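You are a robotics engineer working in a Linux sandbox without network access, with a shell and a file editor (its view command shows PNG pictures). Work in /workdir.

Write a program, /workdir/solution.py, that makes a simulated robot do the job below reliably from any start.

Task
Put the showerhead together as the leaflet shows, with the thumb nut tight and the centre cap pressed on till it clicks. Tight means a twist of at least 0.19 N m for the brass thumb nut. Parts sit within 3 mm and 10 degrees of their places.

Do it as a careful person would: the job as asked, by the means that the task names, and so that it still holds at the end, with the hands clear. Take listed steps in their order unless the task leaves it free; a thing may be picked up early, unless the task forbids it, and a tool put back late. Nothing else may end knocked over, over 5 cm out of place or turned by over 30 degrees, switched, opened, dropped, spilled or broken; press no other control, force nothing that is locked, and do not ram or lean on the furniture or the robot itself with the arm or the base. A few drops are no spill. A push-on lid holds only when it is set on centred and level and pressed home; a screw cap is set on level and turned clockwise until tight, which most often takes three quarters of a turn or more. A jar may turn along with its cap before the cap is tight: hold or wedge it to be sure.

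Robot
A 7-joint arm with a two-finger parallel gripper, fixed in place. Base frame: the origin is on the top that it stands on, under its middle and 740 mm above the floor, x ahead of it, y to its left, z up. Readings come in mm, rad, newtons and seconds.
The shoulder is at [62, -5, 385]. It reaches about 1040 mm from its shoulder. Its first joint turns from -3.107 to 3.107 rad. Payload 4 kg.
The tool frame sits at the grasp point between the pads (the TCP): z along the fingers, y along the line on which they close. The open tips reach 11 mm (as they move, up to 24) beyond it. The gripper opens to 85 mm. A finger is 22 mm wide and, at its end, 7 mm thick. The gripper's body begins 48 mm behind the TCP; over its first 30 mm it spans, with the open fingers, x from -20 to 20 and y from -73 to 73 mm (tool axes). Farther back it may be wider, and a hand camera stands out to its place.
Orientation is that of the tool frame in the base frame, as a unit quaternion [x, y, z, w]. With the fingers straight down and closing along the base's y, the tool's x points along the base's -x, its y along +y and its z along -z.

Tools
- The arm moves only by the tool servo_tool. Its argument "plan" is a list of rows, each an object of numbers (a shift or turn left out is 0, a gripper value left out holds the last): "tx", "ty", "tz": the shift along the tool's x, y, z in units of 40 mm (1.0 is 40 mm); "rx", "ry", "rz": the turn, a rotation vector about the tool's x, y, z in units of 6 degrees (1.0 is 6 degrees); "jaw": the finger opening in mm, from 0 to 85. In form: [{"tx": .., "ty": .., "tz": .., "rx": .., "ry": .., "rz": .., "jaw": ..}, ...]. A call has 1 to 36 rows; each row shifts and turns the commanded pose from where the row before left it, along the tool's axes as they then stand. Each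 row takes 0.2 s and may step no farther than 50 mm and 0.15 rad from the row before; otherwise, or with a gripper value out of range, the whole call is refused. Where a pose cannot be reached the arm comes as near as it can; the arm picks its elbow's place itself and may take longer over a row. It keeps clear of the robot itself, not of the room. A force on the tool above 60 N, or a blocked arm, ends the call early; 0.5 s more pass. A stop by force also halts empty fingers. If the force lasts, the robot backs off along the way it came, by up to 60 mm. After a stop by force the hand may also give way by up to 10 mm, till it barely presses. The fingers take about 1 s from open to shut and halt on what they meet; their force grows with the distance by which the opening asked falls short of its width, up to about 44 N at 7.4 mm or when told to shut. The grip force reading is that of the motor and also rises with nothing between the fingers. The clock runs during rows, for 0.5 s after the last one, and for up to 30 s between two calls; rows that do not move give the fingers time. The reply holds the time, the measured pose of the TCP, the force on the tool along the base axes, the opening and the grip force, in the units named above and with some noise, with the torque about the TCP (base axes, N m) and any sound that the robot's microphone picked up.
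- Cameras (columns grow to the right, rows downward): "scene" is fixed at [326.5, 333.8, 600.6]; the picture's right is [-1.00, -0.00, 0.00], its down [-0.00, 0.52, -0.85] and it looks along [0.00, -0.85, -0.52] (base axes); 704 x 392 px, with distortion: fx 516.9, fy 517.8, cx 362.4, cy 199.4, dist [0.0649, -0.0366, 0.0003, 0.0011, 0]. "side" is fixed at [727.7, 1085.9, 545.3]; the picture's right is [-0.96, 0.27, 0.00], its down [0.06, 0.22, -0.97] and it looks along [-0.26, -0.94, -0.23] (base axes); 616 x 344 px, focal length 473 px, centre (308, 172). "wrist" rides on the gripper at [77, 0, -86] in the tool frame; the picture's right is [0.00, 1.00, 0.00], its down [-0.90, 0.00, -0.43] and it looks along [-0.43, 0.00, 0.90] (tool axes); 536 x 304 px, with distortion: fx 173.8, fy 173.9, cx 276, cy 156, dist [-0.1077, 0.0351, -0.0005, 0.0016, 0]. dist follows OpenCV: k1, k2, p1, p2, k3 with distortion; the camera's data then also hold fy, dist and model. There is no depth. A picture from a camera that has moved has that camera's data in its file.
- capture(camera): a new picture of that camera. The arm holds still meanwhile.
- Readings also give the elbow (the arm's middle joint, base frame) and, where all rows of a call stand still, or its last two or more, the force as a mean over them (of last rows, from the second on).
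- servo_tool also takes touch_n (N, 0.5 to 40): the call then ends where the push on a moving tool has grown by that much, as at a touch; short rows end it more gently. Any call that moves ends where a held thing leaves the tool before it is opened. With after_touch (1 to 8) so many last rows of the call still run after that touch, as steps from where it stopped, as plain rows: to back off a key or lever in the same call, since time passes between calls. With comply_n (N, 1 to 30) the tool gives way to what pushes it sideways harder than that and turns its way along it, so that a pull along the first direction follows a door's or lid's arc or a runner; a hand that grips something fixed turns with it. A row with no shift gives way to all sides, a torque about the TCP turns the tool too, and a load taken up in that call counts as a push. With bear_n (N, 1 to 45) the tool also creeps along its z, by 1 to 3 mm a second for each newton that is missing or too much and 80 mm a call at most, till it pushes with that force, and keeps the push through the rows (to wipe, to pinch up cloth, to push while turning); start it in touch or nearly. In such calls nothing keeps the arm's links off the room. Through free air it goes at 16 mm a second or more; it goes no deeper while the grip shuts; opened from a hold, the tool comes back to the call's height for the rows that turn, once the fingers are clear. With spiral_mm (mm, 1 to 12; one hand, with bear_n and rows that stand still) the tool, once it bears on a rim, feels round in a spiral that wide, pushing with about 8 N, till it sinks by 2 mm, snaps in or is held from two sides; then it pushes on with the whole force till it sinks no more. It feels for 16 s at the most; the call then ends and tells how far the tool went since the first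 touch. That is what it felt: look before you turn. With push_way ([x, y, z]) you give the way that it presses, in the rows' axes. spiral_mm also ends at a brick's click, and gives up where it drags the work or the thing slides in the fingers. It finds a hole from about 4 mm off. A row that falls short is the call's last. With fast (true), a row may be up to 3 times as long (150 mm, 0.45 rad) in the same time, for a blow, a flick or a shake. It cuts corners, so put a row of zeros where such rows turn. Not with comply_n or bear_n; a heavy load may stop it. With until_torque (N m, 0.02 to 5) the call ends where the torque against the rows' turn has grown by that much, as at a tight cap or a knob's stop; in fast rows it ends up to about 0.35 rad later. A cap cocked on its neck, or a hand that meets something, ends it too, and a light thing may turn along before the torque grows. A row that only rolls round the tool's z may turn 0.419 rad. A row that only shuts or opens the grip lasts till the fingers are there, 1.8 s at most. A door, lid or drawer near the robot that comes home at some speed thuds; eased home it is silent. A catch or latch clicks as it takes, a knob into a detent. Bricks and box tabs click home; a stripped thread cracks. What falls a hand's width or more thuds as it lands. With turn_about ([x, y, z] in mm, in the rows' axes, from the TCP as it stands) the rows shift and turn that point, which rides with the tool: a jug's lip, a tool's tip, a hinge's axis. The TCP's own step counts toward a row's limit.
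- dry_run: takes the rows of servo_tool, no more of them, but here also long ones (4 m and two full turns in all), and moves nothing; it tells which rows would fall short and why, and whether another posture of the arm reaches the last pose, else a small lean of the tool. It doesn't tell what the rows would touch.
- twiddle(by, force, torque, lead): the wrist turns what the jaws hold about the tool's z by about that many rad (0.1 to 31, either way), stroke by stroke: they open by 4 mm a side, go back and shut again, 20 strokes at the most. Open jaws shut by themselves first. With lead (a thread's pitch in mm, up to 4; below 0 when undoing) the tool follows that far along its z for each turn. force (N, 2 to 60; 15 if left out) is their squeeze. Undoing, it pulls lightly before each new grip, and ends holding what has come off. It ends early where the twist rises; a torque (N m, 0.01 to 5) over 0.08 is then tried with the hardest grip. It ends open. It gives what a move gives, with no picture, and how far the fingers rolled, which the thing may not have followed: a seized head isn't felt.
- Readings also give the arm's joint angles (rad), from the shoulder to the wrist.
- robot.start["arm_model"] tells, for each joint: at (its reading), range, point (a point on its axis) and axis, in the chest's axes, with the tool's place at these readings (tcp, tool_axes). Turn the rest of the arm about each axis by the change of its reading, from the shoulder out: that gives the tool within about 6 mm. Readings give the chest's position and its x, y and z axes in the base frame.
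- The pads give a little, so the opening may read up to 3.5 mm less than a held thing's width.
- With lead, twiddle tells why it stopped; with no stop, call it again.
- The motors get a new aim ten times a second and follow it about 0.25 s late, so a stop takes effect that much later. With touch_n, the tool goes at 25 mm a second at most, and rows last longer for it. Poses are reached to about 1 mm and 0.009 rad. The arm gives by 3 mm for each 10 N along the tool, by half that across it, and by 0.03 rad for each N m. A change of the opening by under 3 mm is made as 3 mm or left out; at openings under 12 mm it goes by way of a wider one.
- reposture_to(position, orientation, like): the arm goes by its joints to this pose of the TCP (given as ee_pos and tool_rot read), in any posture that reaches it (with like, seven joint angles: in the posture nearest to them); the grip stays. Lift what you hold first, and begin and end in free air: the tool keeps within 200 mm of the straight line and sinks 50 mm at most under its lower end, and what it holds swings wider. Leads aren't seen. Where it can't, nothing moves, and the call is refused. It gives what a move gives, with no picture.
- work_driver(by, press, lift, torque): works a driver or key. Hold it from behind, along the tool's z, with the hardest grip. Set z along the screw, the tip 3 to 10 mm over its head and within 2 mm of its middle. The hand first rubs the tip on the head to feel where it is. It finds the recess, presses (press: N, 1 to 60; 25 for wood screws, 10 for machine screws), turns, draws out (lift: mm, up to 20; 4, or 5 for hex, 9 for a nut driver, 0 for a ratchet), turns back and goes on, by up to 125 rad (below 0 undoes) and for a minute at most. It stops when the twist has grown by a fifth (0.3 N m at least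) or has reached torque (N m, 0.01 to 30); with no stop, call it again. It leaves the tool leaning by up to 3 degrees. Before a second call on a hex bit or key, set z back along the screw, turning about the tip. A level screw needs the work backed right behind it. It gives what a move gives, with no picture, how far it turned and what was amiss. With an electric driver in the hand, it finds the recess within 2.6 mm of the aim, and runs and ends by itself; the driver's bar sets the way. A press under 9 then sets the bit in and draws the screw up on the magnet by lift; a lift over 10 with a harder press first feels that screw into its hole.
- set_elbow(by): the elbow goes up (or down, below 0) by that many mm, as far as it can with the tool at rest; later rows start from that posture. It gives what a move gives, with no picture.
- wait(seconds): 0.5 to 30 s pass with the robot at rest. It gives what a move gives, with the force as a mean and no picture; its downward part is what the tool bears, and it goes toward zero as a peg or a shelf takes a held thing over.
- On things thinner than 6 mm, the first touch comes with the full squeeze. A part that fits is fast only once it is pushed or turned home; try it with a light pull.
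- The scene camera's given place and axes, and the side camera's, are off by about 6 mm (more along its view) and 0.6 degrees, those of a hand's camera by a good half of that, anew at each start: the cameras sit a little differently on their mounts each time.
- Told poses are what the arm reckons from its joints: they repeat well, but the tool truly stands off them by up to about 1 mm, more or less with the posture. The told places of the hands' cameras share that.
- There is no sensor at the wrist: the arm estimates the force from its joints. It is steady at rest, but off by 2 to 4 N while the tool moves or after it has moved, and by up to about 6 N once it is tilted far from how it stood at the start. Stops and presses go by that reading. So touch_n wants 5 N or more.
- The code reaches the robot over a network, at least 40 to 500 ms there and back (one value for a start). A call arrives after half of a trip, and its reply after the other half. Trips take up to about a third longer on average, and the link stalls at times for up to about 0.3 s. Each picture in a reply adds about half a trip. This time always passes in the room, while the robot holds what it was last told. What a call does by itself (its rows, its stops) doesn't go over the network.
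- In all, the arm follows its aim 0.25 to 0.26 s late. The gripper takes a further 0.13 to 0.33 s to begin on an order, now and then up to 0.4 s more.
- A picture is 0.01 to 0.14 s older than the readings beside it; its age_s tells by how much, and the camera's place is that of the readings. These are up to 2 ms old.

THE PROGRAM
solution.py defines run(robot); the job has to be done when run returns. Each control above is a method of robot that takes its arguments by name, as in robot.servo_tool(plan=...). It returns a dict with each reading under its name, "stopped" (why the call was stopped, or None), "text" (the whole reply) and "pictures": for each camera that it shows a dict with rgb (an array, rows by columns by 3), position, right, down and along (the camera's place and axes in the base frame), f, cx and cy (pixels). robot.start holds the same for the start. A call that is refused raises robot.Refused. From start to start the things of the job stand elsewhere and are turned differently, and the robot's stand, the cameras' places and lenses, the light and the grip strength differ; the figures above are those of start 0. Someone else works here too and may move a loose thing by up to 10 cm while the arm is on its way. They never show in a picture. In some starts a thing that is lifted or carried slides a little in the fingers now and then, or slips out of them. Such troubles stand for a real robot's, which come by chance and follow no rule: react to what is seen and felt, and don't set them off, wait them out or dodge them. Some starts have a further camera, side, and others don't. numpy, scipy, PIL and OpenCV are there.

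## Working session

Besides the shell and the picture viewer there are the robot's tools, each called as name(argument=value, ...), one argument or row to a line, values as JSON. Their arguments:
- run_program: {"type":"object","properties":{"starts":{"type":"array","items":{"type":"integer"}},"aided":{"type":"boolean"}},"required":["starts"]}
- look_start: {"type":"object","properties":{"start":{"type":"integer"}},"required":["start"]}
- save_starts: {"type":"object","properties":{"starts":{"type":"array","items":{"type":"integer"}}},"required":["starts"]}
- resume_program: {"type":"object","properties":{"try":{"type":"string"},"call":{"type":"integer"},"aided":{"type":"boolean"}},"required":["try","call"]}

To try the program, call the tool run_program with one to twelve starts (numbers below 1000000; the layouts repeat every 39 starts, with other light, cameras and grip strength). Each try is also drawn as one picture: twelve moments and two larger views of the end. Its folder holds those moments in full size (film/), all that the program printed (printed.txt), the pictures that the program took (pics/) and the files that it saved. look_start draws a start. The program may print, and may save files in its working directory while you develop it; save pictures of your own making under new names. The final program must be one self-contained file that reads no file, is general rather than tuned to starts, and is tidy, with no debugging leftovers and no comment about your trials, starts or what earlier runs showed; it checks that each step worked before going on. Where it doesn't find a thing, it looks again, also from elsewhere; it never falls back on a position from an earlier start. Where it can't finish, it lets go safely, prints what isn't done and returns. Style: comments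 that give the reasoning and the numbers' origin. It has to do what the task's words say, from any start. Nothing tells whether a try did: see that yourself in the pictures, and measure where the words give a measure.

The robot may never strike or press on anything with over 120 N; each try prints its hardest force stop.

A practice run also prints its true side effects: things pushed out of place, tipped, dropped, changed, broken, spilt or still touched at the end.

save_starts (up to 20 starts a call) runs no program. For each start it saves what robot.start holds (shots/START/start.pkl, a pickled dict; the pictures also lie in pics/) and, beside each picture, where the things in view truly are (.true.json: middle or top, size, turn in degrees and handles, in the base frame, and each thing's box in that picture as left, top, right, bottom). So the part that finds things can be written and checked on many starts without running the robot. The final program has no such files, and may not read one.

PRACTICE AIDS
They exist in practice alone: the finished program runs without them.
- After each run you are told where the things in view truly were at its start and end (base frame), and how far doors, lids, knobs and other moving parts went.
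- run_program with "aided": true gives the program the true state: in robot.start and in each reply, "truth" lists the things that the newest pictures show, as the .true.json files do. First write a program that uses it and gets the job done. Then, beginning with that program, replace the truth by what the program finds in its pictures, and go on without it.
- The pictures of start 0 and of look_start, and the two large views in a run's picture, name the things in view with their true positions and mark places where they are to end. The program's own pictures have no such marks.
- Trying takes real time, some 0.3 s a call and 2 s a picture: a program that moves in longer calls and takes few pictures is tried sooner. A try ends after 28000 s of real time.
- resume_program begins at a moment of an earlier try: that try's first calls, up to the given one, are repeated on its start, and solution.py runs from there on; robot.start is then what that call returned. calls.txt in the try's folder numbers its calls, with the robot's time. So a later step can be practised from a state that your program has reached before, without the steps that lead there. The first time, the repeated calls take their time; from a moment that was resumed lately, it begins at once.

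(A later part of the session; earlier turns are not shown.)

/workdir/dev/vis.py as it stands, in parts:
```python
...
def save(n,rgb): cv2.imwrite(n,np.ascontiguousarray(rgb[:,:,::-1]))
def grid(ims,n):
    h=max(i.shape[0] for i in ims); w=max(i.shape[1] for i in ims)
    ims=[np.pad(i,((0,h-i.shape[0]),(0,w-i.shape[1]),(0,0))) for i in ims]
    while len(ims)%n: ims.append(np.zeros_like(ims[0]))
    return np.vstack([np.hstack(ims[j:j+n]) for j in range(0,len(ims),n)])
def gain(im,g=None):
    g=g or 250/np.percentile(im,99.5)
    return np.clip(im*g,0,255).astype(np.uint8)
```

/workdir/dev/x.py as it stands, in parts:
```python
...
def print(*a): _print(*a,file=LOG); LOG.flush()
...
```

```bash
cd /workdir; ls; ls src dev runs; wc -l src/*.py dev/*.py; cat src/p1_view.py src/p2_find.py
```

```text
dev
pics
runs
shots
solution.py
src
start0
dev:
a.png
b.png
ba.py
base.py
bodies.pkl
col.py
dbg.py
e1.py
e2.py
e3.py
e4.py
e5.py
leaf.png
lib.py
m0.png
m12.png
m18.png
m6.png
mA.png
mounts.pkl
t1.py
t2.py
t3.py
vis.py
x.py

runs:
003_start4
004_start4
005_start4
006_start0
006_start12
006_start13
006_start35
006_start4
006_start9
007_start4

src:
p1_view.py
p2_find.py
p3_fit.py
p3b_models.py
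p4_arm.py
   99 src/p1_view.py
  137 src/p2_find.py
  105 src/p3_fit.py
   98 src/p3b_models.py
  103 src/p4_arm.py
   72 dev/ba.py
   50 dev/base.py
   29 dev/col.py
    9 dev/dbg.py
   27 dev/e1.py
   37 dev/e2.py
   21 dev/e3.py
   27 dev/e4.py
   15 dev/e5.py
   16 dev/lib.py
   16 dev/t1.py
   29 dev/t2.py
   14 dev/t3.py
   37 dev/vis.py
   39 dev/x.py
  980 total
import math
from collections import namedtuple

import cv2
import numpy as np
from scipy.optimize import least_squares
from scipy.spatial.transform import Rotation

UP = np.array([0.0, 0.0, 1.0])
rad = math.radians


class Trouble(Exception):
    """A step that could not be done."""


def heading(angle):
    return np.array([math.cos(angle), math.sin(angle), 0.0])


def turn(vector):
    return Rotation.from_rotvec(vector).as_matrix()


def wrap(angle, period=2 * math.pi):
    return (angle + period / 2) % period - period / 2


def at_height(point, z):
    return np.array([point[0], point[1], z], float)


def tip_reach(opening):
    """How far the finger tips stand beyond the TCP: they swing on 57 mm links, 11 mm when open, 24 when shut."""
    return math.sqrt(57.1 ** 2 - (opening / 2 - 5.4) ** 2) - 32.7


def box_corners(xs, ys, zs):
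    return np.array([[x, y, z] for x in xs for y in ys for z in zs], float)


class View:
    """A picture with its camera; for the wrist camera also the tool's pose and the pixels that the hand hides."""

    def __init__(self, picture, tool=None, opening=85.0):
        self.rgb = np.asarray(picture["rgb"], np.float32)
        self.focal = np.array([picture["f"], picture.get("fy", picture["f"])], float)
        self.centre = np.array([picture["cx"], picture["cy"]], float)
        self.dist = np.array(picture.get("dist", np.zeros(5)), float)
        self.told_position = np.array(picture["position"], float)
        u, _, vt = np.linalg.svd(np.array([picture["right"], picture["down"], picture["along"]], float).T)
        self.told_axes = u @ vt
        self.tool, self.opening = tool, opening
        self.remount(np.zeros(6))
        self.free = np.ones(self.rgb.shape[:2], np.float32)
        self.tint = None

    def remount(self, mount):
        """Correct the told camera by a shift (mm) and a turn (rad), both in the camera's own axes."""
        self.position = self.told_position + self.told_axes @ mount[:3]
        self.axes = self.told_axes @ turn(mount[3:])

    def project(self, points):
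        c = (np.asarray(points, float) - self.position) @ self.axes
        depth = np.maximum(c[..., 2], 1e-3)
        x, y = c[..., 0] / depth, c[..., 1] / depth
        k1, k2, p1, p2, k3 = self.dist
        r2 = x * x + y * y
        # The lens polynomial folds back outside the picture, so it is frozen there.
        q = np.minimum(r2, 4.0 if self.tool else 1.0)
        gain = 1 + q * (k1 + q * (k2 + q * k3))
        x, y = np.clip(x, -5, 5), np.clip(y, -5, 5)
        xd = x * gain + 2 * p1 * x * y + p2 * (q + 2 * x * x)
        yd = y * gain + p1 * (q + 2 * y * y) + 2 * p2 * x * y
        return np.stack([xd, yd], -1) * self.focal + self.centre

    def mask_hand(self):
        """Mark what pads, links and palm cover, from boxes a little larger than they are."""
        origin, axes = self.tool
        half, tip = self.opening / 2, tip_reach(self.opening)
        boxes = [box_corners((-38, 38), (-42, 42), (-90, -62))]
        for side in (-1, 1):
            boxes.append(box_corners((-12, 12), (side * (half - 0.7), side * (half + 9)), (tip - 40, tip + 1)))
            boxes.append(box_corners((-15, 15), (side * (half + 5), side * (half + 18)), (tip - 40, tip - 18)))
            boxes.append(np.vstack([box_corners((-21, 21), (side * (half + 1), side * (half + 32)), (tip - 38,)),
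                                    box_corners((-21, 21), (side * 4, side * 75), (-75,))]))
        for box in boxes:
            outline = cv2.convexHull(self.project(origin + box @ axes.T).astype(np.float32))
            cv2.fillConvexPoly(self.free, np.round(outline).astype(np.int32), 0.0)

    @staticmethod
    def sample(image, pixels):
        pixels = np.asarray(pixels, np.float32)
        grid = pixels.reshape(-1, 1, 2) if pixels.ndim == 2 else pixels
        values = cv2.remap(image, grid[..., 0], grid[..., 1], cv2.INTER_LINEAR, borderValue=0)
        return values.reshape(pixels.shape[:-1] + image.shape[2:])

    def shows(self, pixels):
        return self.sample(self.free, pixels) > 0.99


# Sizes in mm, measured in close pictures. rest: height of the foot where the part is laid out.
Part = namedtuple("Part", "name radius height rest colour")
LIMITER = Part("flow limiter", 6.3, 19.0, 0.0, "green")
SEAL = Part("seal", 29.0, 8.0, 16.0, "black")
ROTOR = Part("rotor", 21.3, 10.0, 0.0, "orange")
CHAMBER = Part("spray chamber", 28.8, 21.0, 0.0, "white")
MAT = Part("nozzle mat", 28.7, 4.0, 20.0, "blue")
PLATE = Part("face plate", 28.9, 4.0, 20.0, "chrome")
NUT = Part("thumb nut", 12.2, 10.0, 0.0, "brass")
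CAP = Part("centre cap", 11.8, 13.0, 0.0, "white")
PARTS = (LIMITER, SEAL, ROTOR, CHAMBER, MAT, PLATE, NUT, CAP)

ARM_AXIS = np.array([60.0, 0.0, 0.0])


def log_colour(rgb):
    """Redness, blueness and lightness as logarithms: a colour cast or a dimmer lamp only adds a constant."""
    logs = np.log(rgb + 4)
    return np.stack([logs[..., 0] - logs[..., 1], logs[..., 2] - logs[..., 1], np.log(rgb.mean(-1) + 4)], -1)


def table_tint(view):
    """Redness and blueness of the table: the warmest of the colours that cover much of the picture."""
    colour = log_colour(cv2.blur(view.rgb, (5, 5)))[view.free > 0]
    colour = colour[colour[:, 2] > 3.8]
    counts, reds, blues = np.histogram2d(colour[:, 0], colour[:, 1], 60, [(-0.15, 0.45), (-0.65, -0.05)])
    counts = cv2.GaussianBlur(counts, (0, 0), 1.5)
    i, j = np.nonzero((counts == cv2.dilate(counts, np.ones((5, 5)))) & (counts > 0.12 * counts.max()))
    best = np.argmax(reds[i] - blues[j])
    return np.array([reds[i[best]], blues[j[best]]]) + 0.005


def ramp(value, low, high):
    return np.clip((value - low) / (high - low), 0, 1).astype(np.float32)


def colour_classes(view):
    """For each material, how much each pixel looks like it (0 to 1), judged against the table's colour."""
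    colour = log_colour(cv2.GaussianBlur(view.rgb, (0, 0), 0.6))
    red, blue = colour[..., 0] - view.tint[0], colour[..., 1] - view.tint[1]
    table = ramp(np.hypot(red, blue), 0.13, 0.07) * view.free
    # The table's own lightness nearby, so that shadows and dark corners of the lens drop out.
    weight = cv2.blur(table, (61, 61)) + 1e-3
    mean = (colour[..., 2] * table).sum() / max(table.sum(), 1.0)
    light = colour[..., 2] - (cv2.blur(colour[..., 2] * table, (61, 61)) + 1e-3 * mean) / weight
    neutral = ramp(blue - red, 0.12, 0.22) * ramp(blue - red, 0.7, 0.55)
    classes = {
        "table": table * ramp(light, -0.7, -0.45),
        "green": ramp(red, -0.25, -0.5) * ramp(blue, 0.15, 0.0),
        "orange": ramp(red, 0.25, 0.4),
        "brass": ramp(blue, -0.28, -0.42) * ramp(red, 0.38, 0.28) * ramp(red, -0.15, 0.0),
        "blue": ramp(blue - red, 0.5, 0.7) * ramp(light, -1.0, -0.7),
        "white": neutral * ramp(light, -0.1, 0.1),
        "chrome": ramp(blue - red, 0.0, 0.16) * ramp(blue - red, 0.7, 0.55) * ramp(light, -0.9, -0.5),
        "black": ramp(light, -0.85, -1.25),
        "slate": ramp(blue - red, 0.1, 0.25) * ramp(light, -0.5, -0.8),
        "oak": ramp(red, 0.05, 0.11) * ramp(red, 0.38, 0.28) * ramp(blue, -0.4, -0.28) * ramp(light, -1.5, -1.2),
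    }
    return {name: image * view.free for name, image in classes.items()}


class Plan:
    """A picture laid out on a level plane, as a map with square cells."""

    def __init__(self, view, middle, half, z, cell):
        steps = np.arange(-half, half + 0.01, cell)
        x, y = np.meshgrid(middle[0] + steps, middle[1] + steps)
        self.points = np.stack([x, y, np.full_like(x, z)], -1)
        self.pixels = view.project(self.points)
        self.view, self.cell = view, cell
        self.seen = view.sample(view.free, self.pixels)

    def of(self, name):
        return self.view.sample(self.view.classes[name], self.pixels)

    def mean(self, image, kernel):
        """Mean over the seen cells under a kernel; it fades where under half of them are seen."""
        kernel = (kernel / kernel.sum()).astype(np.float32)
        total = cv2.filter2D(image, -1, kernel, borderType=cv2.BORDER_CONSTANT)
        return total / np.maximum(cv2.filter2D(self.seen, -1, kernel, borderType=cv2.BORDER_CONSTANT), 0.55)

    def offsets(self, half):
        steps = np.arange(-int(half / self.cell) - 1, int(half / self.cell) + 2) * self.cell
        return np.meshgrid(steps, steps)

    def ring(self, image, inner, outer):
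        distance = np.hypot(*self.offsets(outer))
        return self.mean(image, (distance >= inner) & (distance <= outer))

    def peaks(self, score, least, apart, most=4):
        score, found = score.copy(), []
        while len(found) < most and score.max() >= least:
            index = np.unravel_index(np.argmax(score), score.shape)
            found.append((float(score[index]), self.points[index].copy(), index))
            score[np.linalg.norm(self.points - self.points[index], axis=-1) < apart] = 0
        return found


def spot_part(view, part, middle, half, foot=None):
    """Places (score, point) that look like the part, best first: its colour inside, table or rack around it.

    The surround is what tells a part from its picture on the leaflet, the nut from the post and the cap from the
    chamber."""
    foot = part.rest if foot is None else foot
    plan = Plan(view, middle, half, foot + 0.7 * part.height, 1.5 if half < 300 else 2.5)
    own, r = plan.of(part.colour), part.radius
    ground = np.minimum(plan.of("table") + plan.of("oak"), 1)
    if part is SEAL:
        inside = plan.ring(own, r - 4, r) * (1 - plan.ring(own, 0, r - 10)) * plan.ring(ground, 0, r - 10)
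    elif part is PLATE:
        rim, hub, windows = plan.ring(own, r - 4, r), plan.ring(own, 7, 14), plan.ring(own, 17, 23)
        inside = np.minimum(rim, hub) * ramp(windows, 0.95, 0.65)
    else:
        inside = plan.ring(own, 0.3 * r, 0.9 * r)
    around = ramp(plan.ring(ground, r + 5, r + 14), 0.25, 0.7) * (1 - plan.ring(own, r + 4, r + 10))
    return [(score, point) for score, point, _ in plan.peaks(inside * around, 0.25, 2 * r)]


def spot_body(view, middle, half):
    """Places (score, head's axis, handle's heading) of the body: a slate cradle, a bright handle, a brass post."""
    plan = Plan(view, middle, half, 12.0, 5.0)
    slate, table = plan.of("slate"), plan.of("table")
    x, y = plan.offsets(230)
    # The post is judged at its own height, since a slanting view shifts it far from the cradle.
    post = Plan(view, middle, half, 60.0, 5.0)
    head = ramp(post.ring(post.of("brass"), 0, 25), 0.0, 0.08) * (1 - plan.ring(table, 0, 30))
    best, best_yaw = np.zeros_like(slate), np.zeros_like(slate)
    for yaw in np.radians(np.arange(0, 360, 5)):
        along, across = x * math.cos(yaw) + y * math.sin(yaw), np.abs(y * math.cos(yaw) - x * math.sin(yaw))
        flanks = (along > 45) & (along < 185) & (across > 12) & (across < 38)
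        outside = np.maximum(np.abs(along - 73) - 117, across - 39)
        score = plan.mean(slate, flanks) * plan.mean(table, (outside > 8) & (outside < 30)) * head
        best_yaw[score > best] = yaw
        best = np.maximum(best, score)
    return [(score, point, float(best_yaw[index])) for score, point, index in plan.peaks(best, 0.15, 100)]
```

```bash
cd /workdir; cat src/p3_fit.py src/p3b_models.py
```

```text
# An outline in a thing's own frame: points, the way along it, the way out of the thing, and a mix of red, green and
# blue that is higher inside than outside.
Outline = namedtuple("Outline", "points along outward mix")
LIGHT = np.array([1.0, 1.0, 1.0]) / 3
YELLOW = np.array([0.5, 0.5, -1.0])


def circle(centre, radius, mix, count=48, hole=False):
    angles = (np.arange(count) + 0.5) * 2 * math.pi / count
    out = np.stack([np.cos(angles), np.sin(angles), np.zeros(count)], -1)
    return Outline(np.asarray(centre, float) + radius * out, np.cross(UP, out), -out if hole else out, mix)


def line(start, end, outward, mix, count):
    start, end = np.asarray(start, float), np.asarray(end, float)
    along = (end - start) / np.linalg.norm(end - start)
    return Outline(np.linspace(start, end, count), np.tile(along, (count, 1)), np.tile(outward, (count, 1)), mix)


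def only(outline, keep):
    return Outline(outline.points[keep], outline.along[keep], outline.outward[keep], outline.mix)


def flanks(radius, low, high, eye, mix, count):
    """The two lines at which an upright cylinder on the axis is seen edge-on."""
    distance = math.hypot(eye[0], eye[1])
    if distance < 3 * radius:
        return []
    ways = [heading(math.atan2(eye[1], eye[0]) + side * math.acos(radius / distance)) for side in (-1, 1)]
    return [line(radius * way + low * UP, radius * way + high * UP, way, mix, count) for way in ways]


def find_edges(view, outline, origin, axes, reach):
    """Search across the outline, up to reach pixels each way, for the steepest drop of its colour mix.

    Returns which points have one, the pixel found and the direction across the outline."""
    points = origin + outline.points @ axes.T
    pixels = view.project(points)
    along = view.project(points + 0.2 * outline.along @ axes.T) - pixels
    across = along[:, ::-1] * [1, -1] / (np.linalg.norm(along, axis=1, keepdims=True) + 1e-9)
    out = view.project(points + 0.2 * outline.outward @ axes.T) - pixels
    across *= np.where((across * out).sum(1, keepdims=True) < 0, -1, 1)
    steps = np.arange(-reach - 2, reach + 2.01, 0.25)
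    grid = pixels[:, None] + steps[None, :, None] * across[:, None]
    profile = view.sample(view.rgb, grid) @ outline.mix
    taps = np.arange(-8, 9) * 0.25
    slope = -taps * np.exp(-taps ** 2 / (2 * 0.7 ** 2))
    drop = cv2.filter2D(profile, -1, (slope / slope[:8].sum())[None])[:, 8:-8]
    peak = np.argmax(drop * (1 - 0.4 * (steps[8:-8] / reach) ** 2), axis=1)
    rows = np.arange(len(peak))
    # Climb from the weighted peak to the plain one, so that the weighting does not hold the outline back.
    for _ in range(3):
        near = np.clip(peak[:, None] + [-1, 0, 1], 0, drop.shape[1] - 1)
        peak = near[rows, np.argmax(drop[rows[:, None], near], axis=1)]
    inner = np.clip(peak, 1, drop.shape[1] - 2)
    before, top, after = (drop[rows, inner + k] for k in (-1, 0, 1))
    offset = steps[8 + inner] + 0.125 * (before - after) / np.minimum(before - 2 * top + after, -1e-6)
    found = pixels + offset[:, None] * across
    # 3 grey levels is above the grain of the cameras.
    good = (peak == inner) & (top > 3) & (top > 0.25 * np.percentile(top, 75))
    visible = view.shows(pixels - 2 * across) & view.shows(pixels + 2 * across)
    return visible, visible & good & view.shows(found), found, across


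Fit = namedtuple("Fit", "values share error")


def fit_outlines(views, outlines_for, place, start, spread, reaches):
    """Move a model until its outlines lie on the edges in the views.

    place(values) gives the model's origin and axes; outlines_for(eye) gives its outlines as seen from there.
    spread says how far each value may stray from its start. Returns the values, the share of the outlines' visible
    points that lie within 0.7 pixels of an edge, and their typical miss in pixels."""
    start, spread = np.array(start, float), np.array(spread, float)
    values, share, error = start.copy(), 0.0, 9.0
    for reach in reaches:
        origin, axes = place(values)
        matches, visible_count = [], 0
        for view in views:
            parts = []
            for outline in outlines_for((view.position - origin) @ axes):
                if len(outline.points):
                    visible, good, found, across = find_edges(view, outline, origin, axes, reach)
                    visible_count += visible.sum()
                    parts.append((outline.points[good], found[good], across[good]))
            if parts:
                matches.append((view, *map(np.vstack, zip(*parts))))
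        count = sum(len(match[1]) for match in matches)
        if count < 8:
            return Fit(values, 0.0, 9.0)

        def misses(scaled):
            origin, axes = place(start + scaled * spread)
            return np.concatenate([((view.project(origin + points @ axes.T) - found) * across).sum(1)
                                   for view, points, found, across in matches] + [0.3 * scaled])

        solution = least_squares(misses, (values - start) / spread, loss="cauchy", f_scale=max(0.3, reach / 5),
                                 max_nfev=25)
        values = start + solution.x * spread
        place(values)
        miss = np.abs(solution.fun[:count])
        share, error = float((miss < 0.7).sum() / visible_count), float(np.median(miss))
    return Fit(values, share, error)


# The body in its own frame (origin on the table under the post, x along the handle), from a fit to many pictures.
SOCKET = np.array([15.7, 0.0, 39.0])
POST_TOP = 88.0
Body = namedtuple("Body", "origin yaw")


def behind_body(points, eye, stack):
    """Which points are hidden by head, post, handle, clamp, or the parts stacked on the head up to that height."""
    rays = points[:, None] + np.linspace(0.01, 0.7, 70)[None, :, None] * (eye - points[:, None])
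    x, y, z = rays[..., 0], np.abs(rays[..., 1]), rays[..., 2]
    r, risen = np.hypot(x, y), z - points[:, None, 2]
    solid = (((r < 37) & (z < 38) & (risen > 1)) | ((r < 27) & (z < 42) & (risen > 4)) | ((r < 31) & (z < stack))
             | ((r < 8.2) & (z < 54)) | ((r < 7) & (z < 74)) | ((r < 4.5) & (z < 90))
             | ((x > 20) & (x < 235) & (y < 15) & (z < 38) & (risen > 1))
             | ((x > 125) & (x < 165) & (y < 23) & (z < 42)))
    return solid.any(1)


def cradle_outlines(eye, stack=0.0):
    """The cradle's plate, 235 x 79.4 x 6 mm. Where the eye sees a side of it, the outline is that side's foot."""
    outlines = []
    for start, end, out, count in (((-42, 39.7), (187, 39.7), (0, 1), 50), ((-42, -39.7), (187, -39.7), (0, -1), 50),
                                   ((-44.7, -37), (-44.7, 37), (-1, 0), 20), ((190.4, -37), (190.4, 37), (1, 0), 14)):
        z = 0.0 if (eye[:2] - start) @ out > 0 else 6.1
        outlines.append(line((*start, z), (*end, z), (*out, 0), -LIGHT, count))
    return [only(outline, ~behind_body(outline.points, eye, stack)) for outline in outlines]


def body_outlines(eye, stack=0.0):
    """The cradle, its four screws, the limiter's socket and the post."""
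    rounds = [circle((x, y, 9.6), 3.9, LIGHT, 12) for x in (-36, 180) for y in (-30.9, 30.9)]
    rounds.append(circle(SOCKET, 6.6, -LIGHT, 32))
    outlines = [only(outline, ~behind_body(outline.points, eye, stack)) for outline in rounds]
    if not stack:
        outlines += flanks(7.8, 42, 50, eye, YELLOW, 8)
        tip, distance = circle((0, 0, POST_TOP), 3.0, YELLOW, 24), math.hypot(eye[0], eye[1])
        outlines.append(only(tip, (tip.outward[:, :2] @ eye[:2] < -0.3 * distance) & (distance > 30)))
    return outlines + cradle_outlines(eye, stack)


def upright(values):
    return np.array([values[0], values[1], 0.0]), turn(UP * values[2])


# For each colour, the mix that sets it off best from table, rack and cradle.
MIXES = {"green": np.array([-1.0, 1.0, 0.0]), "orange": np.array([1.0, -1.0, 0.0]), "brass": YELLOW,
         "blue": np.array([-1.0, 0.0, 1.0]), "white": np.array([-0.4, 0.0, 1.0]), "black": -LIGHT,
         "chrome": np.array([-0.5, 0.0, 1.0])}


def part_outlines(part, eye):
    """A part's outline around its foot's middle: the top rim where no side is seen, else the foot's rim; its bore."""
    mix, count = MIXES[part.colour], int(24 + 2 * part.radius)

    def wall(radius, hole):
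        top, foot = (circle((0, 0, z), radius, mix, count, hole) for z in (part.height, 0))
        faces_eye = ((eye - top.points) * top.outward).sum(1) > 0
        return [only(top, ~faces_eye), only(foot, faces_eye)]

    outlines = wall(part.radius, False) + flanks(part.radius, 2, part.height - 2, eye, mix, int(part.height / 3))
    if part is SEAL:
        outlines += wall(25.0, True)
    elif part is PLATE:
        outlines = outlines[:1] + [only(circle((0, 0, part.height), part.radius, mix, count),
                                        ((eye - circle((0, 0, 0), part.radius, mix, count).points)
                                         * circle((0, 0, 0), part.radius, mix, count).outward).sum(1) > 0)]
    elif part is CHAMBER:
        outlines.append(circle((0, 0, part.height), 6.5, LIGHT, 24, True))
    elif part is LIMITER:
        outlines.append(circle((0, 0, part.height), 2.0, LIGHT, 8, True))
    return outlines


def fit_part(views, part, foot, spread, reaches=(5, 3, 2)):
    """The middle of a level part's foot."""
    return fit_outlines(views, lambda eye: part_outlines(part, eye), lambda values: (values, np.eye(3)),
                        foot, spread, reaches)


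def quarter_heading(view, part, foot, axes=np.eye(3)):
    """Heading (mod 90 degrees) of the mat's four nozzle groups or the plate's four windows, and how clear it is.

    They face the flats of the square hole. Their heading is the phase of the fourth harmonic on a ring."""
    angles = np.radians(np.arange(0, 360, 2.0))
    ways = np.stack([np.cos(angles), np.sin(angles), 0 * angles], -1)
    radii, z = (np.arange(17.0, 25.1), 7.0) if part is MAT else (np.arange(18.0, 23.1), 3.0)
    pixels = view.project(foot + (radii[:, None, None] * ways + z * UP) @ axes.T)
    values = view.sample(view.rgb, pixels) @ (-LIGHT if part is MAT else -MIXES["chrome"])
    seen = view.shows(pixels).all(0)
    if seen.sum() < 60:
        return 0.0, 0.0
    waves = [f(k * angles[seen]) for k in (4, 1) for f in (np.cos, np.sin)] + [np.ones(seen.sum())]
    profile = values.mean(0)[seen]
    weights = np.linalg.lstsq(np.array(waves).T, profile, rcond=None)[0]
    rest = profile - np.array(waves[2:]).T @ weights[2:]
    return math.atan2(weights[1], weights[0]) / 4, math.hypot(*weights[:2]) / (math.sqrt(2) * rest.std() + 1e-6)
```

```bash
cd /workdir; cat src/p4_arm.py dev/dbg.py dev/x.py dev/e5.py dev/lib.py dev/vis.py
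```

```text
# A hand pose: the TCP, the heading of the camera's side of the hand, and how far the fingers lean towards it.
# The lean turns about the line on which the fingers close, so the pads stay upright and a held part level.
Pose = namedtuple("Pose", "point yaw lean")
CAMERA = np.array([77.0, 0.0, -86.0])
SHOULDER = np.array([60.0, 0.0, 385.0])


def tool_axes(yaw, lean):
    return turn(UP * yaw) @ np.diag([1.0, -1.0, -1.0]) @ turn([0.0, lean, 0.0])


def azimuth(point):
    return math.atan2(point[1] - ARM_AXIS[1], point[0] - ARM_AXIS[0])


def reachable(pose):
    """The wrist, 310 mm behind the TCP, can be 243 to 735 mm from the shoulder; near those ends the arm is clumsy."""
    wrist = pose.point - 310 * tool_axes(pose.yaw, pose.lean)[:, 2]
    return 275 < np.linalg.norm(wrist - SHOULDER) < 718


class Arm:
    """Moves the hand between poses and keeps track of the commanded pose, from which all rows count."""

    def __init__(self, robot):
        self.robot = robot
        self.mount = np.zeros(6)
        self.read(robot.start)
        self.aim = self.pose

    def read(self, reply):
        self.reply = reply
        self.point = np.array(reply["ee_pos"], float)
        self.axes = Rotation.from_quat(reply["tool_rot"]).as_matrix()
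        self.opening = float(reply["gripper_width"])
        self.force = np.array(reply.get("mean force", reply["wrist_force"]), float)
        yaw = math.atan2(self.axes[0, 1], -self.axes[1, 1])
        self.pose = Pose(self.point, yaw, math.asin(self.axes[:, 2] @ heading(yaw)))
        return reply

    def rows(self, goal, step=40.0, turn_step=0.13, spin=None):
        """Rows in a straight line to the goal. The yaw goes the way round that keeps the last joint off its ends."""
        start = self.aim
        if spin is None:
            swing = wrap(azimuth(goal.point) - azimuth(start.point))
            joint = self.reply["joint angles"][6]
            spin = wrap(joint + goal.yaw - start.yaw - swing) - joint + swing
        angle = math.hypot(spin, goal.lean - start.lean)
        count = max(1, math.ceil(max(np.linalg.norm(goal.point - start.point) / step, angle / turn_step)))
        rows, point, axes = [], start.point, self.aim_axes
        for share in np.arange(1, count + 1) / count:
            next_point = start.point + share * (goal.point - start.point)
            next_axes = tool_axes(start.yaw + share * spin, start.lean + share * (goal.lean - start.lean))
            shift = axes.T @ (next_point - point) / 40
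            twist = Rotation.from_matrix(axes.T @ next_axes).as_rotvec() / rad(6)
            rows.append(dict(zip(("tx", "ty", "tz", "rx", "ry", "rz"), map(float, [*shift, *twist]))))
            point, axes = next_point, next_axes
        return rows

    @property
    def aim(self):
        return self._aim

    @aim.setter
    def aim(self, pose):
        self._aim = pose
        self.aim_axes = self.axes if pose is self.pose else tool_axes(pose.yaw, pose.lean)

    def servo(self, rows, **options):
        """Run the rows; True if they ran to their end."""
        for first in range(0, len(rows), 36):
            self.read(self.robot.servo_tool(plan=rows[first:first + 36], **options))
            if self.reply["stopped"]:
                self.aim = self.pose
                return False
        return True

    def go(self, goal, jaw=None, step=40.0, **options):
        rows = self.rows(goal, step)
        if jaw is not None:
            rows[0]["jaw"] = float(jaw)
        if not self.servo(rows, **options):
            return False
        self.aim = goal
        return True

    def set_jaw(self, opening):
        self.servo([{"jaw": float(opening)}, {"tx": 0.0}, {"tx": 0.0}])

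    def look(self, camera="wrist"):
        picture = self.robot.capture(camera=camera)["pictures"][camera]
        return self.view_of(picture, camera)

    def view_of(self, picture, camera):
        view = View(picture, (self.point, self.axes) if camera == "wrist" else None, self.opening)
        if view.tool:
            view.remount(self.mount)
            view.mask_hand()
        view.tint = table_tint(view)
        view.classes = colour_classes(view)
        return view

import pickle
np.set_printoptions(precision=2,suppress=True,linewidth=200)
def say(a,tag=''):
    l=a.reply
    extra=[x for x in l['text'].split('\n') if x.split(':')[0] not in ('time','ee_pos','tool_rot','wrist_force','wrist_torque','gripper_width','gripper_force','joint angles','elbow',"joints allow a turn about the tool's z of",'chest position','chest axes','mean force')]
    print(tag,'t',l['time'],'p',a.point,'e',a.point-a.aim.point,'F',a.force,'Tz',l['wrist_torque'][2],'w',l['gripper_width'],'g',l['gripper_force'],extra or '')
def keep(name,obj):
    pickle.dump(obj,open(name+'.pkl','wb'))
LOG=open('log.txt','w')
_print=print
def print(*a): _print(*a,file=LOG); LOG.flush()
def cam_over(c,z,yaw,lean=0.):
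    R=tool_axes(yaw,lean); o=R@CAMERA
    return Pose(np.array([c[0]-o[0],c[1]-o[1],z]),yaw,lean)
M4=[318.28456,-458.63392,3.31864,0.22139,-3.07454,-0.56827,-0.00428,0.00394,-0.00398]
def settle(a,goal,tol=0.35,n=5,**k):
    a.go(goal,**k)
    for i in range(n):
        e=goal.point-a.point
        if np.hypot(*e[:2])<tol and abs(e[2])<0.7: break
        a.go(Pose(a.aim.point+0.8*e,goal.yaw,goal.lean))
def shift(a,d,**k): return a.go(Pose(a.aim.point+np.array(d,float),a.aim.yaw,a.aim.lean),**k)
def pick(a,part,c,yaw,lean,tipz,squeeze=9,xoff=0,opening=None):
    a.go(Pose(at_height(a.point,135),a.aim.yaw,a.aim.lean))
    g=cam_over(c,130,yaw,lean)
    a.go(g,jaw=opening or min(85,2*part.radius+18)); a.set_jaw(opening or min(85,2*part.radius+18))
    f=fit_part([a.look()],part,at_height(c,part.rest),[10,10,.01]); print('top',f)
    foot=f.values; R=tool_axes(yaw,lean)
    tcp=foot+UP*tipz+xoff*heading(yaw)-R[:,2]*tip_reach(2*part.radius)
    a.go(Pose(at_height(tcp,130),yaw,lean)); settle(a,Pose(tcp+UP*25,yaw,lean))
    v=a.look(); f=fit_part([v],part,foot,[10,10,.01]); print('hover',f)
    settle(a,Pose(tcp,yaw,lean),step=15); say(a,'down')
    a.set_jaw(max(0,2*part.radius-squeeze)); say(a,'grip')
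    held=(foot-a.point)@a.axes
    shift(a,[0,0,25],step=10); a.go(Pose(at_height(a.aim.point,140),yaw,lean)); say(a,'up')
    inhand(a,part,held)
    return held
def inhand(a,part,held):
    v=a.look(); e=a.point+a.axes@held
    f=fit_part([v],part,e,[5,5,.01]); g=fit_part([v],part,e,[5,5,5]); print('inhand',held,(f.values-e)@a.axes,round(f.share,2),round(f.error,2),(g.values-e)@a.axes,round(g.share,2),round(g.error,2))
    return v
def over(a,held,target,yaw,lean,**k):
    R=tool_axes(yaw,lean); settle(a,Pose(np.array(target,float)-R@held,yaw,lean),**k)
def foot(a,held): return a.point+a.axes@held
def still(n): return [{'tx':0.0}]*n
def bear(a,n,rows=5,**k):
    a.servo(still(rows),bear_n=n,**k); say(a,f'bear{n}'); a.aim=a.pose
def run(robot):
    a=Arm(robot); a.mount=np.array(M4[3:]); B=np.array([*M4[:2],0]); by=M4[2]
    held=pick(a,LIMITER,(293,-359),by+rad(30),0,12.5,xoff=3)
    S=B+turn(UP*by)@SOCKET
    over(a,held,at_height(S,100),by,0)
    over(a,held,S+UP*4,by,0,step=15); inhand(a,LIMITER,held); say(a,'above')
    for i in range(8):
        ok=shift(a,[0,0,-2],step=1,touch_n=6); say(a,'d'); print(foot(a,held)-S)
        if not ok: break
    bear(a,10); print(foot(a,held)-S)
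    bear(a,20); print(foot(a,held)-S)
    inhand(a,LIMITER,held)
    a.set_jaw(22); say(a,'open'); shift(a,[0,0,70],step=15); a.look()
    held=pick(a,SEAL,(358,-602),rad(-60),0,1.0,squeeze=2)
    say(a,'seal')
import glob,sys,json,pickle,time
sys.path.insert(0,'/workdir/dev')
import vis
exec(''.join(open(f).read() for f in sorted(glob.glob('/workdir/src/p*.py'))))
np.set_printoptions(precision=2,suppress=True,linewidth=200)
CAMR_=np.array([[0,1,0],[-0.9024,0,-0.4311],[-0.4311,0,0.9024]]).T
def mkview(path,opening=85.,tint=None):
    p=vis.load(path)
    tool=None
    if 'wrist' in path:
        Rc=np.array([p['right'],p['down'],p['along']]).T; R=Rc@CAMR_.T; u,_,vt=np.linalg.svd(R); R=u@vt
        tool=(p['position']-R@np.array([77,0,-86.]),R)
    v=View(p,tool,opening)
    if tool: v.mask_hand()
    v.tint=table_tint(v) if tint is None else tint; v.classes=colour_classes(v)
    return v
import numpy as np, cv2, json, glob, math
def load(path):
    d=json.load(open(path.replace('.png','.json')))
    for k in ('position','right','down','along','dist'):
        if k in d: d[k]=np.array(d[k],float)
    d['rgb']=cv2.imread(path)[:,:,::-1].copy()
    return d
def KD(p):
    return np.array([[p['f'],0,p['cx']],[0,p.get('fy',p['f']),p['cy']],[0,0,1.]]), np.array(p.get('dist',np.zeros(5)),float)
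def proj(p,X):
    X=np.asarray(X,float); d=X-p['position']
    z=d@p['along']; x=d@p['right']/z; y=d@p['down']/z
    k1,k2,p1,p2,k3=p.get('dist',np.zeros(5)); r2=x*x+y*y; g=1+r2*(k1+r2*(k2+r2*k3))
    xd=x*g+2*p1*x*y+p2*(r2+2*x*x); yd=y*g+p1*(r2+2*y*y)+2*p2*x*y
    return np.stack([p['f']*xd+p['cx'],p.get('fy',p['f'])*yd+p['cy']],-1)
def ray(p,uv):
    K,D=KD(p); uv=np.asarray(uv,float).reshape(-1,1,2)
    n=cv2.undistortPointsIter(uv,K,D,None,None,(3,50,1e-9)).reshape(-1,2)
    return n[:,:1]*p['right']+n[:,1:]*p['down']+p['along']
def onz(p,uv,z):
    r=ray(p,uv); return p['position']+r*((z-p['position'][2])/r[:,2:])
def plane(p,o,eu,ev,hu,hv,s):
    """resample picture on the plane o+u*eu+v*ev ; v up"""
    u=np.arange(-hu,hu+1e-9,s); v=np.arange(hv,-hv-1e-9,-s)
    U,V=np.meshgrid(u,v); X=np.array(o,float)+U[...,None]*np.array(eu,float)+V[...,None]*np.array(ev,float)
    m=proj(p,X).astype(np.float32)
    return cv2.remap(p['rgb'],m[...,0],m[...,1],cv2.INTER_CUBIC)
def ortho(p,c,h,s): return plane(p,c,[1,0,0],[0,1,0],h,h,s)
def save(n,rgb): cv2.imwrite(n,np.ascontiguousarray(rgb[:,:,::-1]))
def grid(ims,n):
    h=max(i.shape[0] for i in ims); w=max(i.shape[1] for i in ims)
    ims=[np.pad(i,((0,h-i.shape[0]),(0,w-i.shape[1]),(0,0))) for i in ims]
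    while len(ims)%n: ims.append(np.zeros_like(ims[0]))
    return np.vstack([np.hstack(ims[j:j+n]) for j in range(0,len(ims),n)])
def gain(im,g=None):
    g=g or 250/np.percentile(im,99.5)
    return np.clip(im*g,0,255).astype(np.uint8)
```

```bash
cd /workdir; ls runs/007_start4 runs/007_start4/pics runs/007_start4/film; cat runs/007_start4/log.txt; cat runs/007_start4/calls.txt | head -60; nproc; free -g
```

```text
runs/007_start4:
calls.txt
film
film.png
log.txt
pics
printed.txt
solution.py

runs/007_start4/film:
00_0s.png
01_5s.png
02_11s.png
03_23s.png
04_28s.png
05_34s.png
06_40s.png
07_47s.png
08_54s.png
09_65s.png
10_70s.png
11_71s.png

runs/007_start4/pics:
000_scene.json
000_scene.png
000_side.json
000_side.png
000_wrist.json
000_wrist.png
005_wrist.json
005_wrist.png
014_wrist.json
014_wrist.png
021_wrist.json
021_wrist.png
034_wrist.json
034_wrist.png
047_wrist.json
047_wrist.png
051_wrist.json
051_wrist.png
056_wrist.json
056_wrist.png
062_wrist.json
062_wrist.png
073_wrist.json
073_wrist.png
top Fit(values=array([ 293.05, -358.01,   -0.  ]), share=1.0, error=0.17330493690639776)
hover Fit(values=array([ 292.31, -357.96,   -0.  ]), share=0.7142857142857143, error=0.4960563084884163)
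down t 15.3 p [ 291.  -360.    36.9] e [-0.44  0.54 -0.31] F [ 2.3 -0.5 -0.8] Tz 0.1 w 30.8 g 0.0 
grip t 17.4 p [ 290.9 -360.    36.8] e [-0.54  0.54 -0.41] F [ 2.33 -0.48 -0.72] Tz 0.11 w 12.7 g 26.8 
up t 19.9 p [ 290.8 -360.1  140.2] e [-0.64  0.44  0.2 ] F [ 3.2 -0.9 -0.5] Tz 0.17 w 12.7 g 27.3 
inhand [-3.    0.1  36.79] [-0.26  0.42  0.  ] 0.52 0.48 [-5.3   0.26  7.72] 0.96 0.1
inhand [-3.    0.1  36.79] [0. 0. 0.] 0.0 9.0 [0. 0. 0.] 0.0 9.0
above t 31.2 p [ 300.1 -462.    80.2] e [-0.28  0.34 -0.38] F [ 1.   0.1 -1. ] Tz -0.03 w 4.1 g 0.1 
d t 32.8 p [ 300.3 -462.6   79.1] e [-0.08 -0.26  0.52] F [ 1.6  0.1 -0.6] Tz -0.02 w 4.1 g 0.1 
[ 0.27 -0.73  3.29]
d t 33.9 p [ 300.2 -462.1   76.5] e [-0.18  0.24 -0.08] F [ 1.9 -0.6 -1.1] Tz 0.15 w 4.1 g 0.1 
[ 0.17 -0.23  0.69]
d t 35.1 p [ 300.3 -462.7   74.4] e [-0.08 -0.36 -0.18] F [ 2.4 -0.7 -0.8] Tz 0.15 w 4.1 g 0.1 
[ 0.27 -0.83 -1.41]
d t 36.3 p [ 299.8 -463.1   72.5] e [-0.58 -0.76 -0.08] F [ 2.2 -1.  -0.2] Tz 0.04 w 4.1 g 0.0 
[-0.23 -1.23 -3.31]
d t 37.4 p [ 299.8 -463.1   72.4] e [-0.58 -0.76  1.82] F [1.6 0.1 3.3] Tz 0.04 w 4.1 g 0.9 
[-0.23 -1.23 -3.41]
d t 38.6 p [ 299.8 -463.    72.4] e [-0.58 -0.66  3.82] F [1.  0.2 6.7] Tz 0.05 w 4.1 g 0.4 
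[-0.15 -1.19 -3.4 ]
d t 39.8 p [ 299.8 -463.1   72.4] e [-0.58 -0.76  5.82] F [ 0.2  1.3 10.5] Tz 0.06 w 4.3 g 0.7 
[-0.08 -1.29 -3.4 ]
d t 41.0 p [ 299.7 -462.8   72.4] e [0. 0. 0.] F [ 1.3 -0.6  0.3] Tz 0.03 w 4.1 g 0.1 ["stopped in row 2: the force on the tool changed by as much as was asked; the commanded pose now lies on the row's line, as far along as the tool got"]
[-0.19 -0.84 -3.4 ]
bear10 t 42.8 p [ 299.9 -462.4   63.9] e [ 0.2  0.4 -8.5] F [1.11 0.6  6.17] Tz 0.2 w 4.3 g 0.6 
[ -0.    -0.37 -11.89]
bear20 t 44.5 p [ 299.9 -462.5   63.9] e [ 0.  -0.1  0. ] F [-0.77  4.76 18.81] Tz 0.22 w 4.3 g 1.6 
[ -0.    -0.47 -11.89]
inhand [-3.    0.1  36.79] [0. 0. 0.] 0.0 9.0 [0. 0. 0.] 0.0 9.0
open t 47.3 p [ 299.8 -462.2   63.9] e [-0.1  0.3  0. ] F [ 2.89 -1.16  0.29] Tz 0.15 w 22.0 g 0.1 
top Fit(values=array([ 357.22, -600.57,   15.99]), share=0.9085365853658537, error=0.37146602759497427)
hover Fit(values=array([ 357.3 , -600.55,   15.99]), share=0.5426829268292683, error=0.2819127305440862)
down t 65.8 p [ 356.9 -600.6   36.7] e [ 0.02 -0.54 -8.92] F [ 1.8 -0.3 -0.6] Tz 0.09 w 76.4 g 0.0 
grip t 67.8 p [ 357.1 -600.3   36.5] e [ 0.22 -0.24 -9.12] F [ 1.7  -0.18 -0.41] Tz 0.13 w 57.3 g 0.7 
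up t 70.3 p [ 357.2 -599.5  130.9] e [ 0.32  0.56 -9.1 ] F [ 2.4 -0.8 -0.3] Tz 0.05 w 56.4 g 0.0 
inhand [ 0.27 -0.01 20.51] [ 1.26 -1.58 -0.  ] 0.15 0.62 [ 3.07  0.86 -3.35] 0.15 0.58
seal t 70.3 p [ 357.2 -599.5  130.9] e [ 0.32  0.56 -9.1 ] F [ 2.4 -0.8 -0.3] Tz 0.05 w 56.4 g 0.0 
1 1.4 s servo_tool
2 3.8 s servo_tool
3 5.2 s servo_tool
4 5.4 s capture
5 6.7 s servo_tool
6 7.8 s servo_tool
7 8.8 s servo_tool
8 9.8 s servo_tool
9 10.8 s servo_tool
10 11.7 s servo_tool
11 12.7 s servo_tool
12 13.0 s capture
13 14.3 s servo_tool
14 15.3 s servo_tool
15 17.4 s servo_tool
16 18.8 s servo_tool
17 19.9 s servo_tool
18 20.1 s capture
19 22.0 s servo_tool
20 22.9 s servo_tool
21 23.9 s servo_tool
22 24.8 s servo_tool
23 25.8 s servo_tool
24 26.8 s servo_tool
25 28.3 s servo_tool
26 29.3 s servo_tool
27 30.2 s servo_tool
28 31.2 s servo_tool
29 31.4 s capture
30 32.8 s servo_tool
31 33.9 s servo_tool
32 35.1 s servo_tool
33 36.3 s servo_tool
34 37.4 s servo_tool
35 38.6 s servo_tool
36 39.8 s servo_tool
37 41.0 s servo_tool
38 42.8 s servo_tool
39 44.5 s servo_tool
40 44.8 s capture
41 47.3 s servo_tool
42 49.0 s servo_tool
43 49.3 s capture
44 50.4 s servo_tool
45 54.2 s servo_tool
46 55.5 s servo_tool
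47 55.8 s capture
48 57.1 s servo_tool
49 58.2 s servo_tool
50 59.2 s servo_tool
51 60.2 s servo_tool
52 60.5 s capture
53 62.0 s servo_tool
54 62.9 s servo_tool
55 63.9 s servo_tool
56 64.8 s servo_tool
57 65.8 s servo_tool
58 67.8 s servo_tool
59 69.1 s servo_tool
60 70.3 s servo_tool
2
               total        used        free      shared  buff/cache   available
Mem:               3           0           3           0           0           3
Swap:              0           0           0
```

View /workdir/start0/pics/000_scene.png

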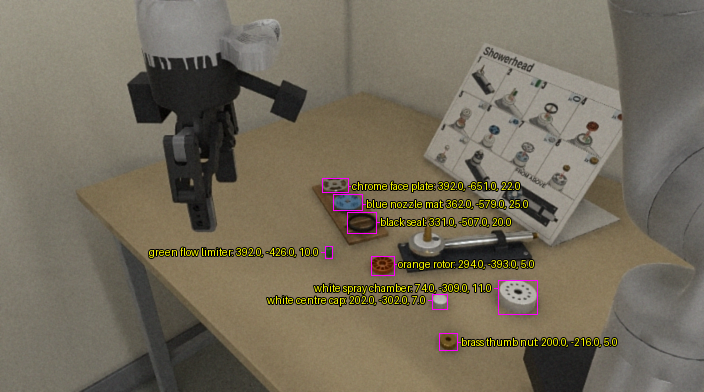

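```bash
cd /workdir; cat > dev/m.py <<'E'
import sys,glob; sys.path.insert(0,'/workdir/dev')
import vis,cv2,numpy as np
# usage: m.py run [indices] ; montage of wrist pics, cropped
d=sys.argv[1]; fs=sorted(glob.glob(d+'/pics/*_wrist.png'))
sel=[int(x) for x in sys.argv[2].split(',')] if len(sys.argv)>2 and sys.argv[2]!='all' else range(len(fs))
crop=eval(sys.argv[3]) if len(sys.argv)>3 else (156,396,90,304)
s=float(sys.argv[4]) if len(sys.argv)>4 else 2
n=int(sys.argv[5]) if len(sys.argv)>5 else 3
ims=[]
for i in sel:
    im=cv2.imread(fs[i])[:,:,::-1][crop[2]:crop[3],crop[0]:crop[1]]
    im=cv2.resize(vis.gain(im),None,fx=s,fy=s,interpolation=cv2.INTER_CUBIC)
    cv2.putText(im,f'{i}:'+fs[i].split('/')[-1][:3],(4,16),0,0.55,(255,0,0),2); ims.append(im)
vis.save('/workdir/dev/a.png',vis.grid(ims,n)); print(len(fs))
E
python3 dev/m.py runs/007_start4 1,2,3,4,6,7,8,9
```

```text
10
```

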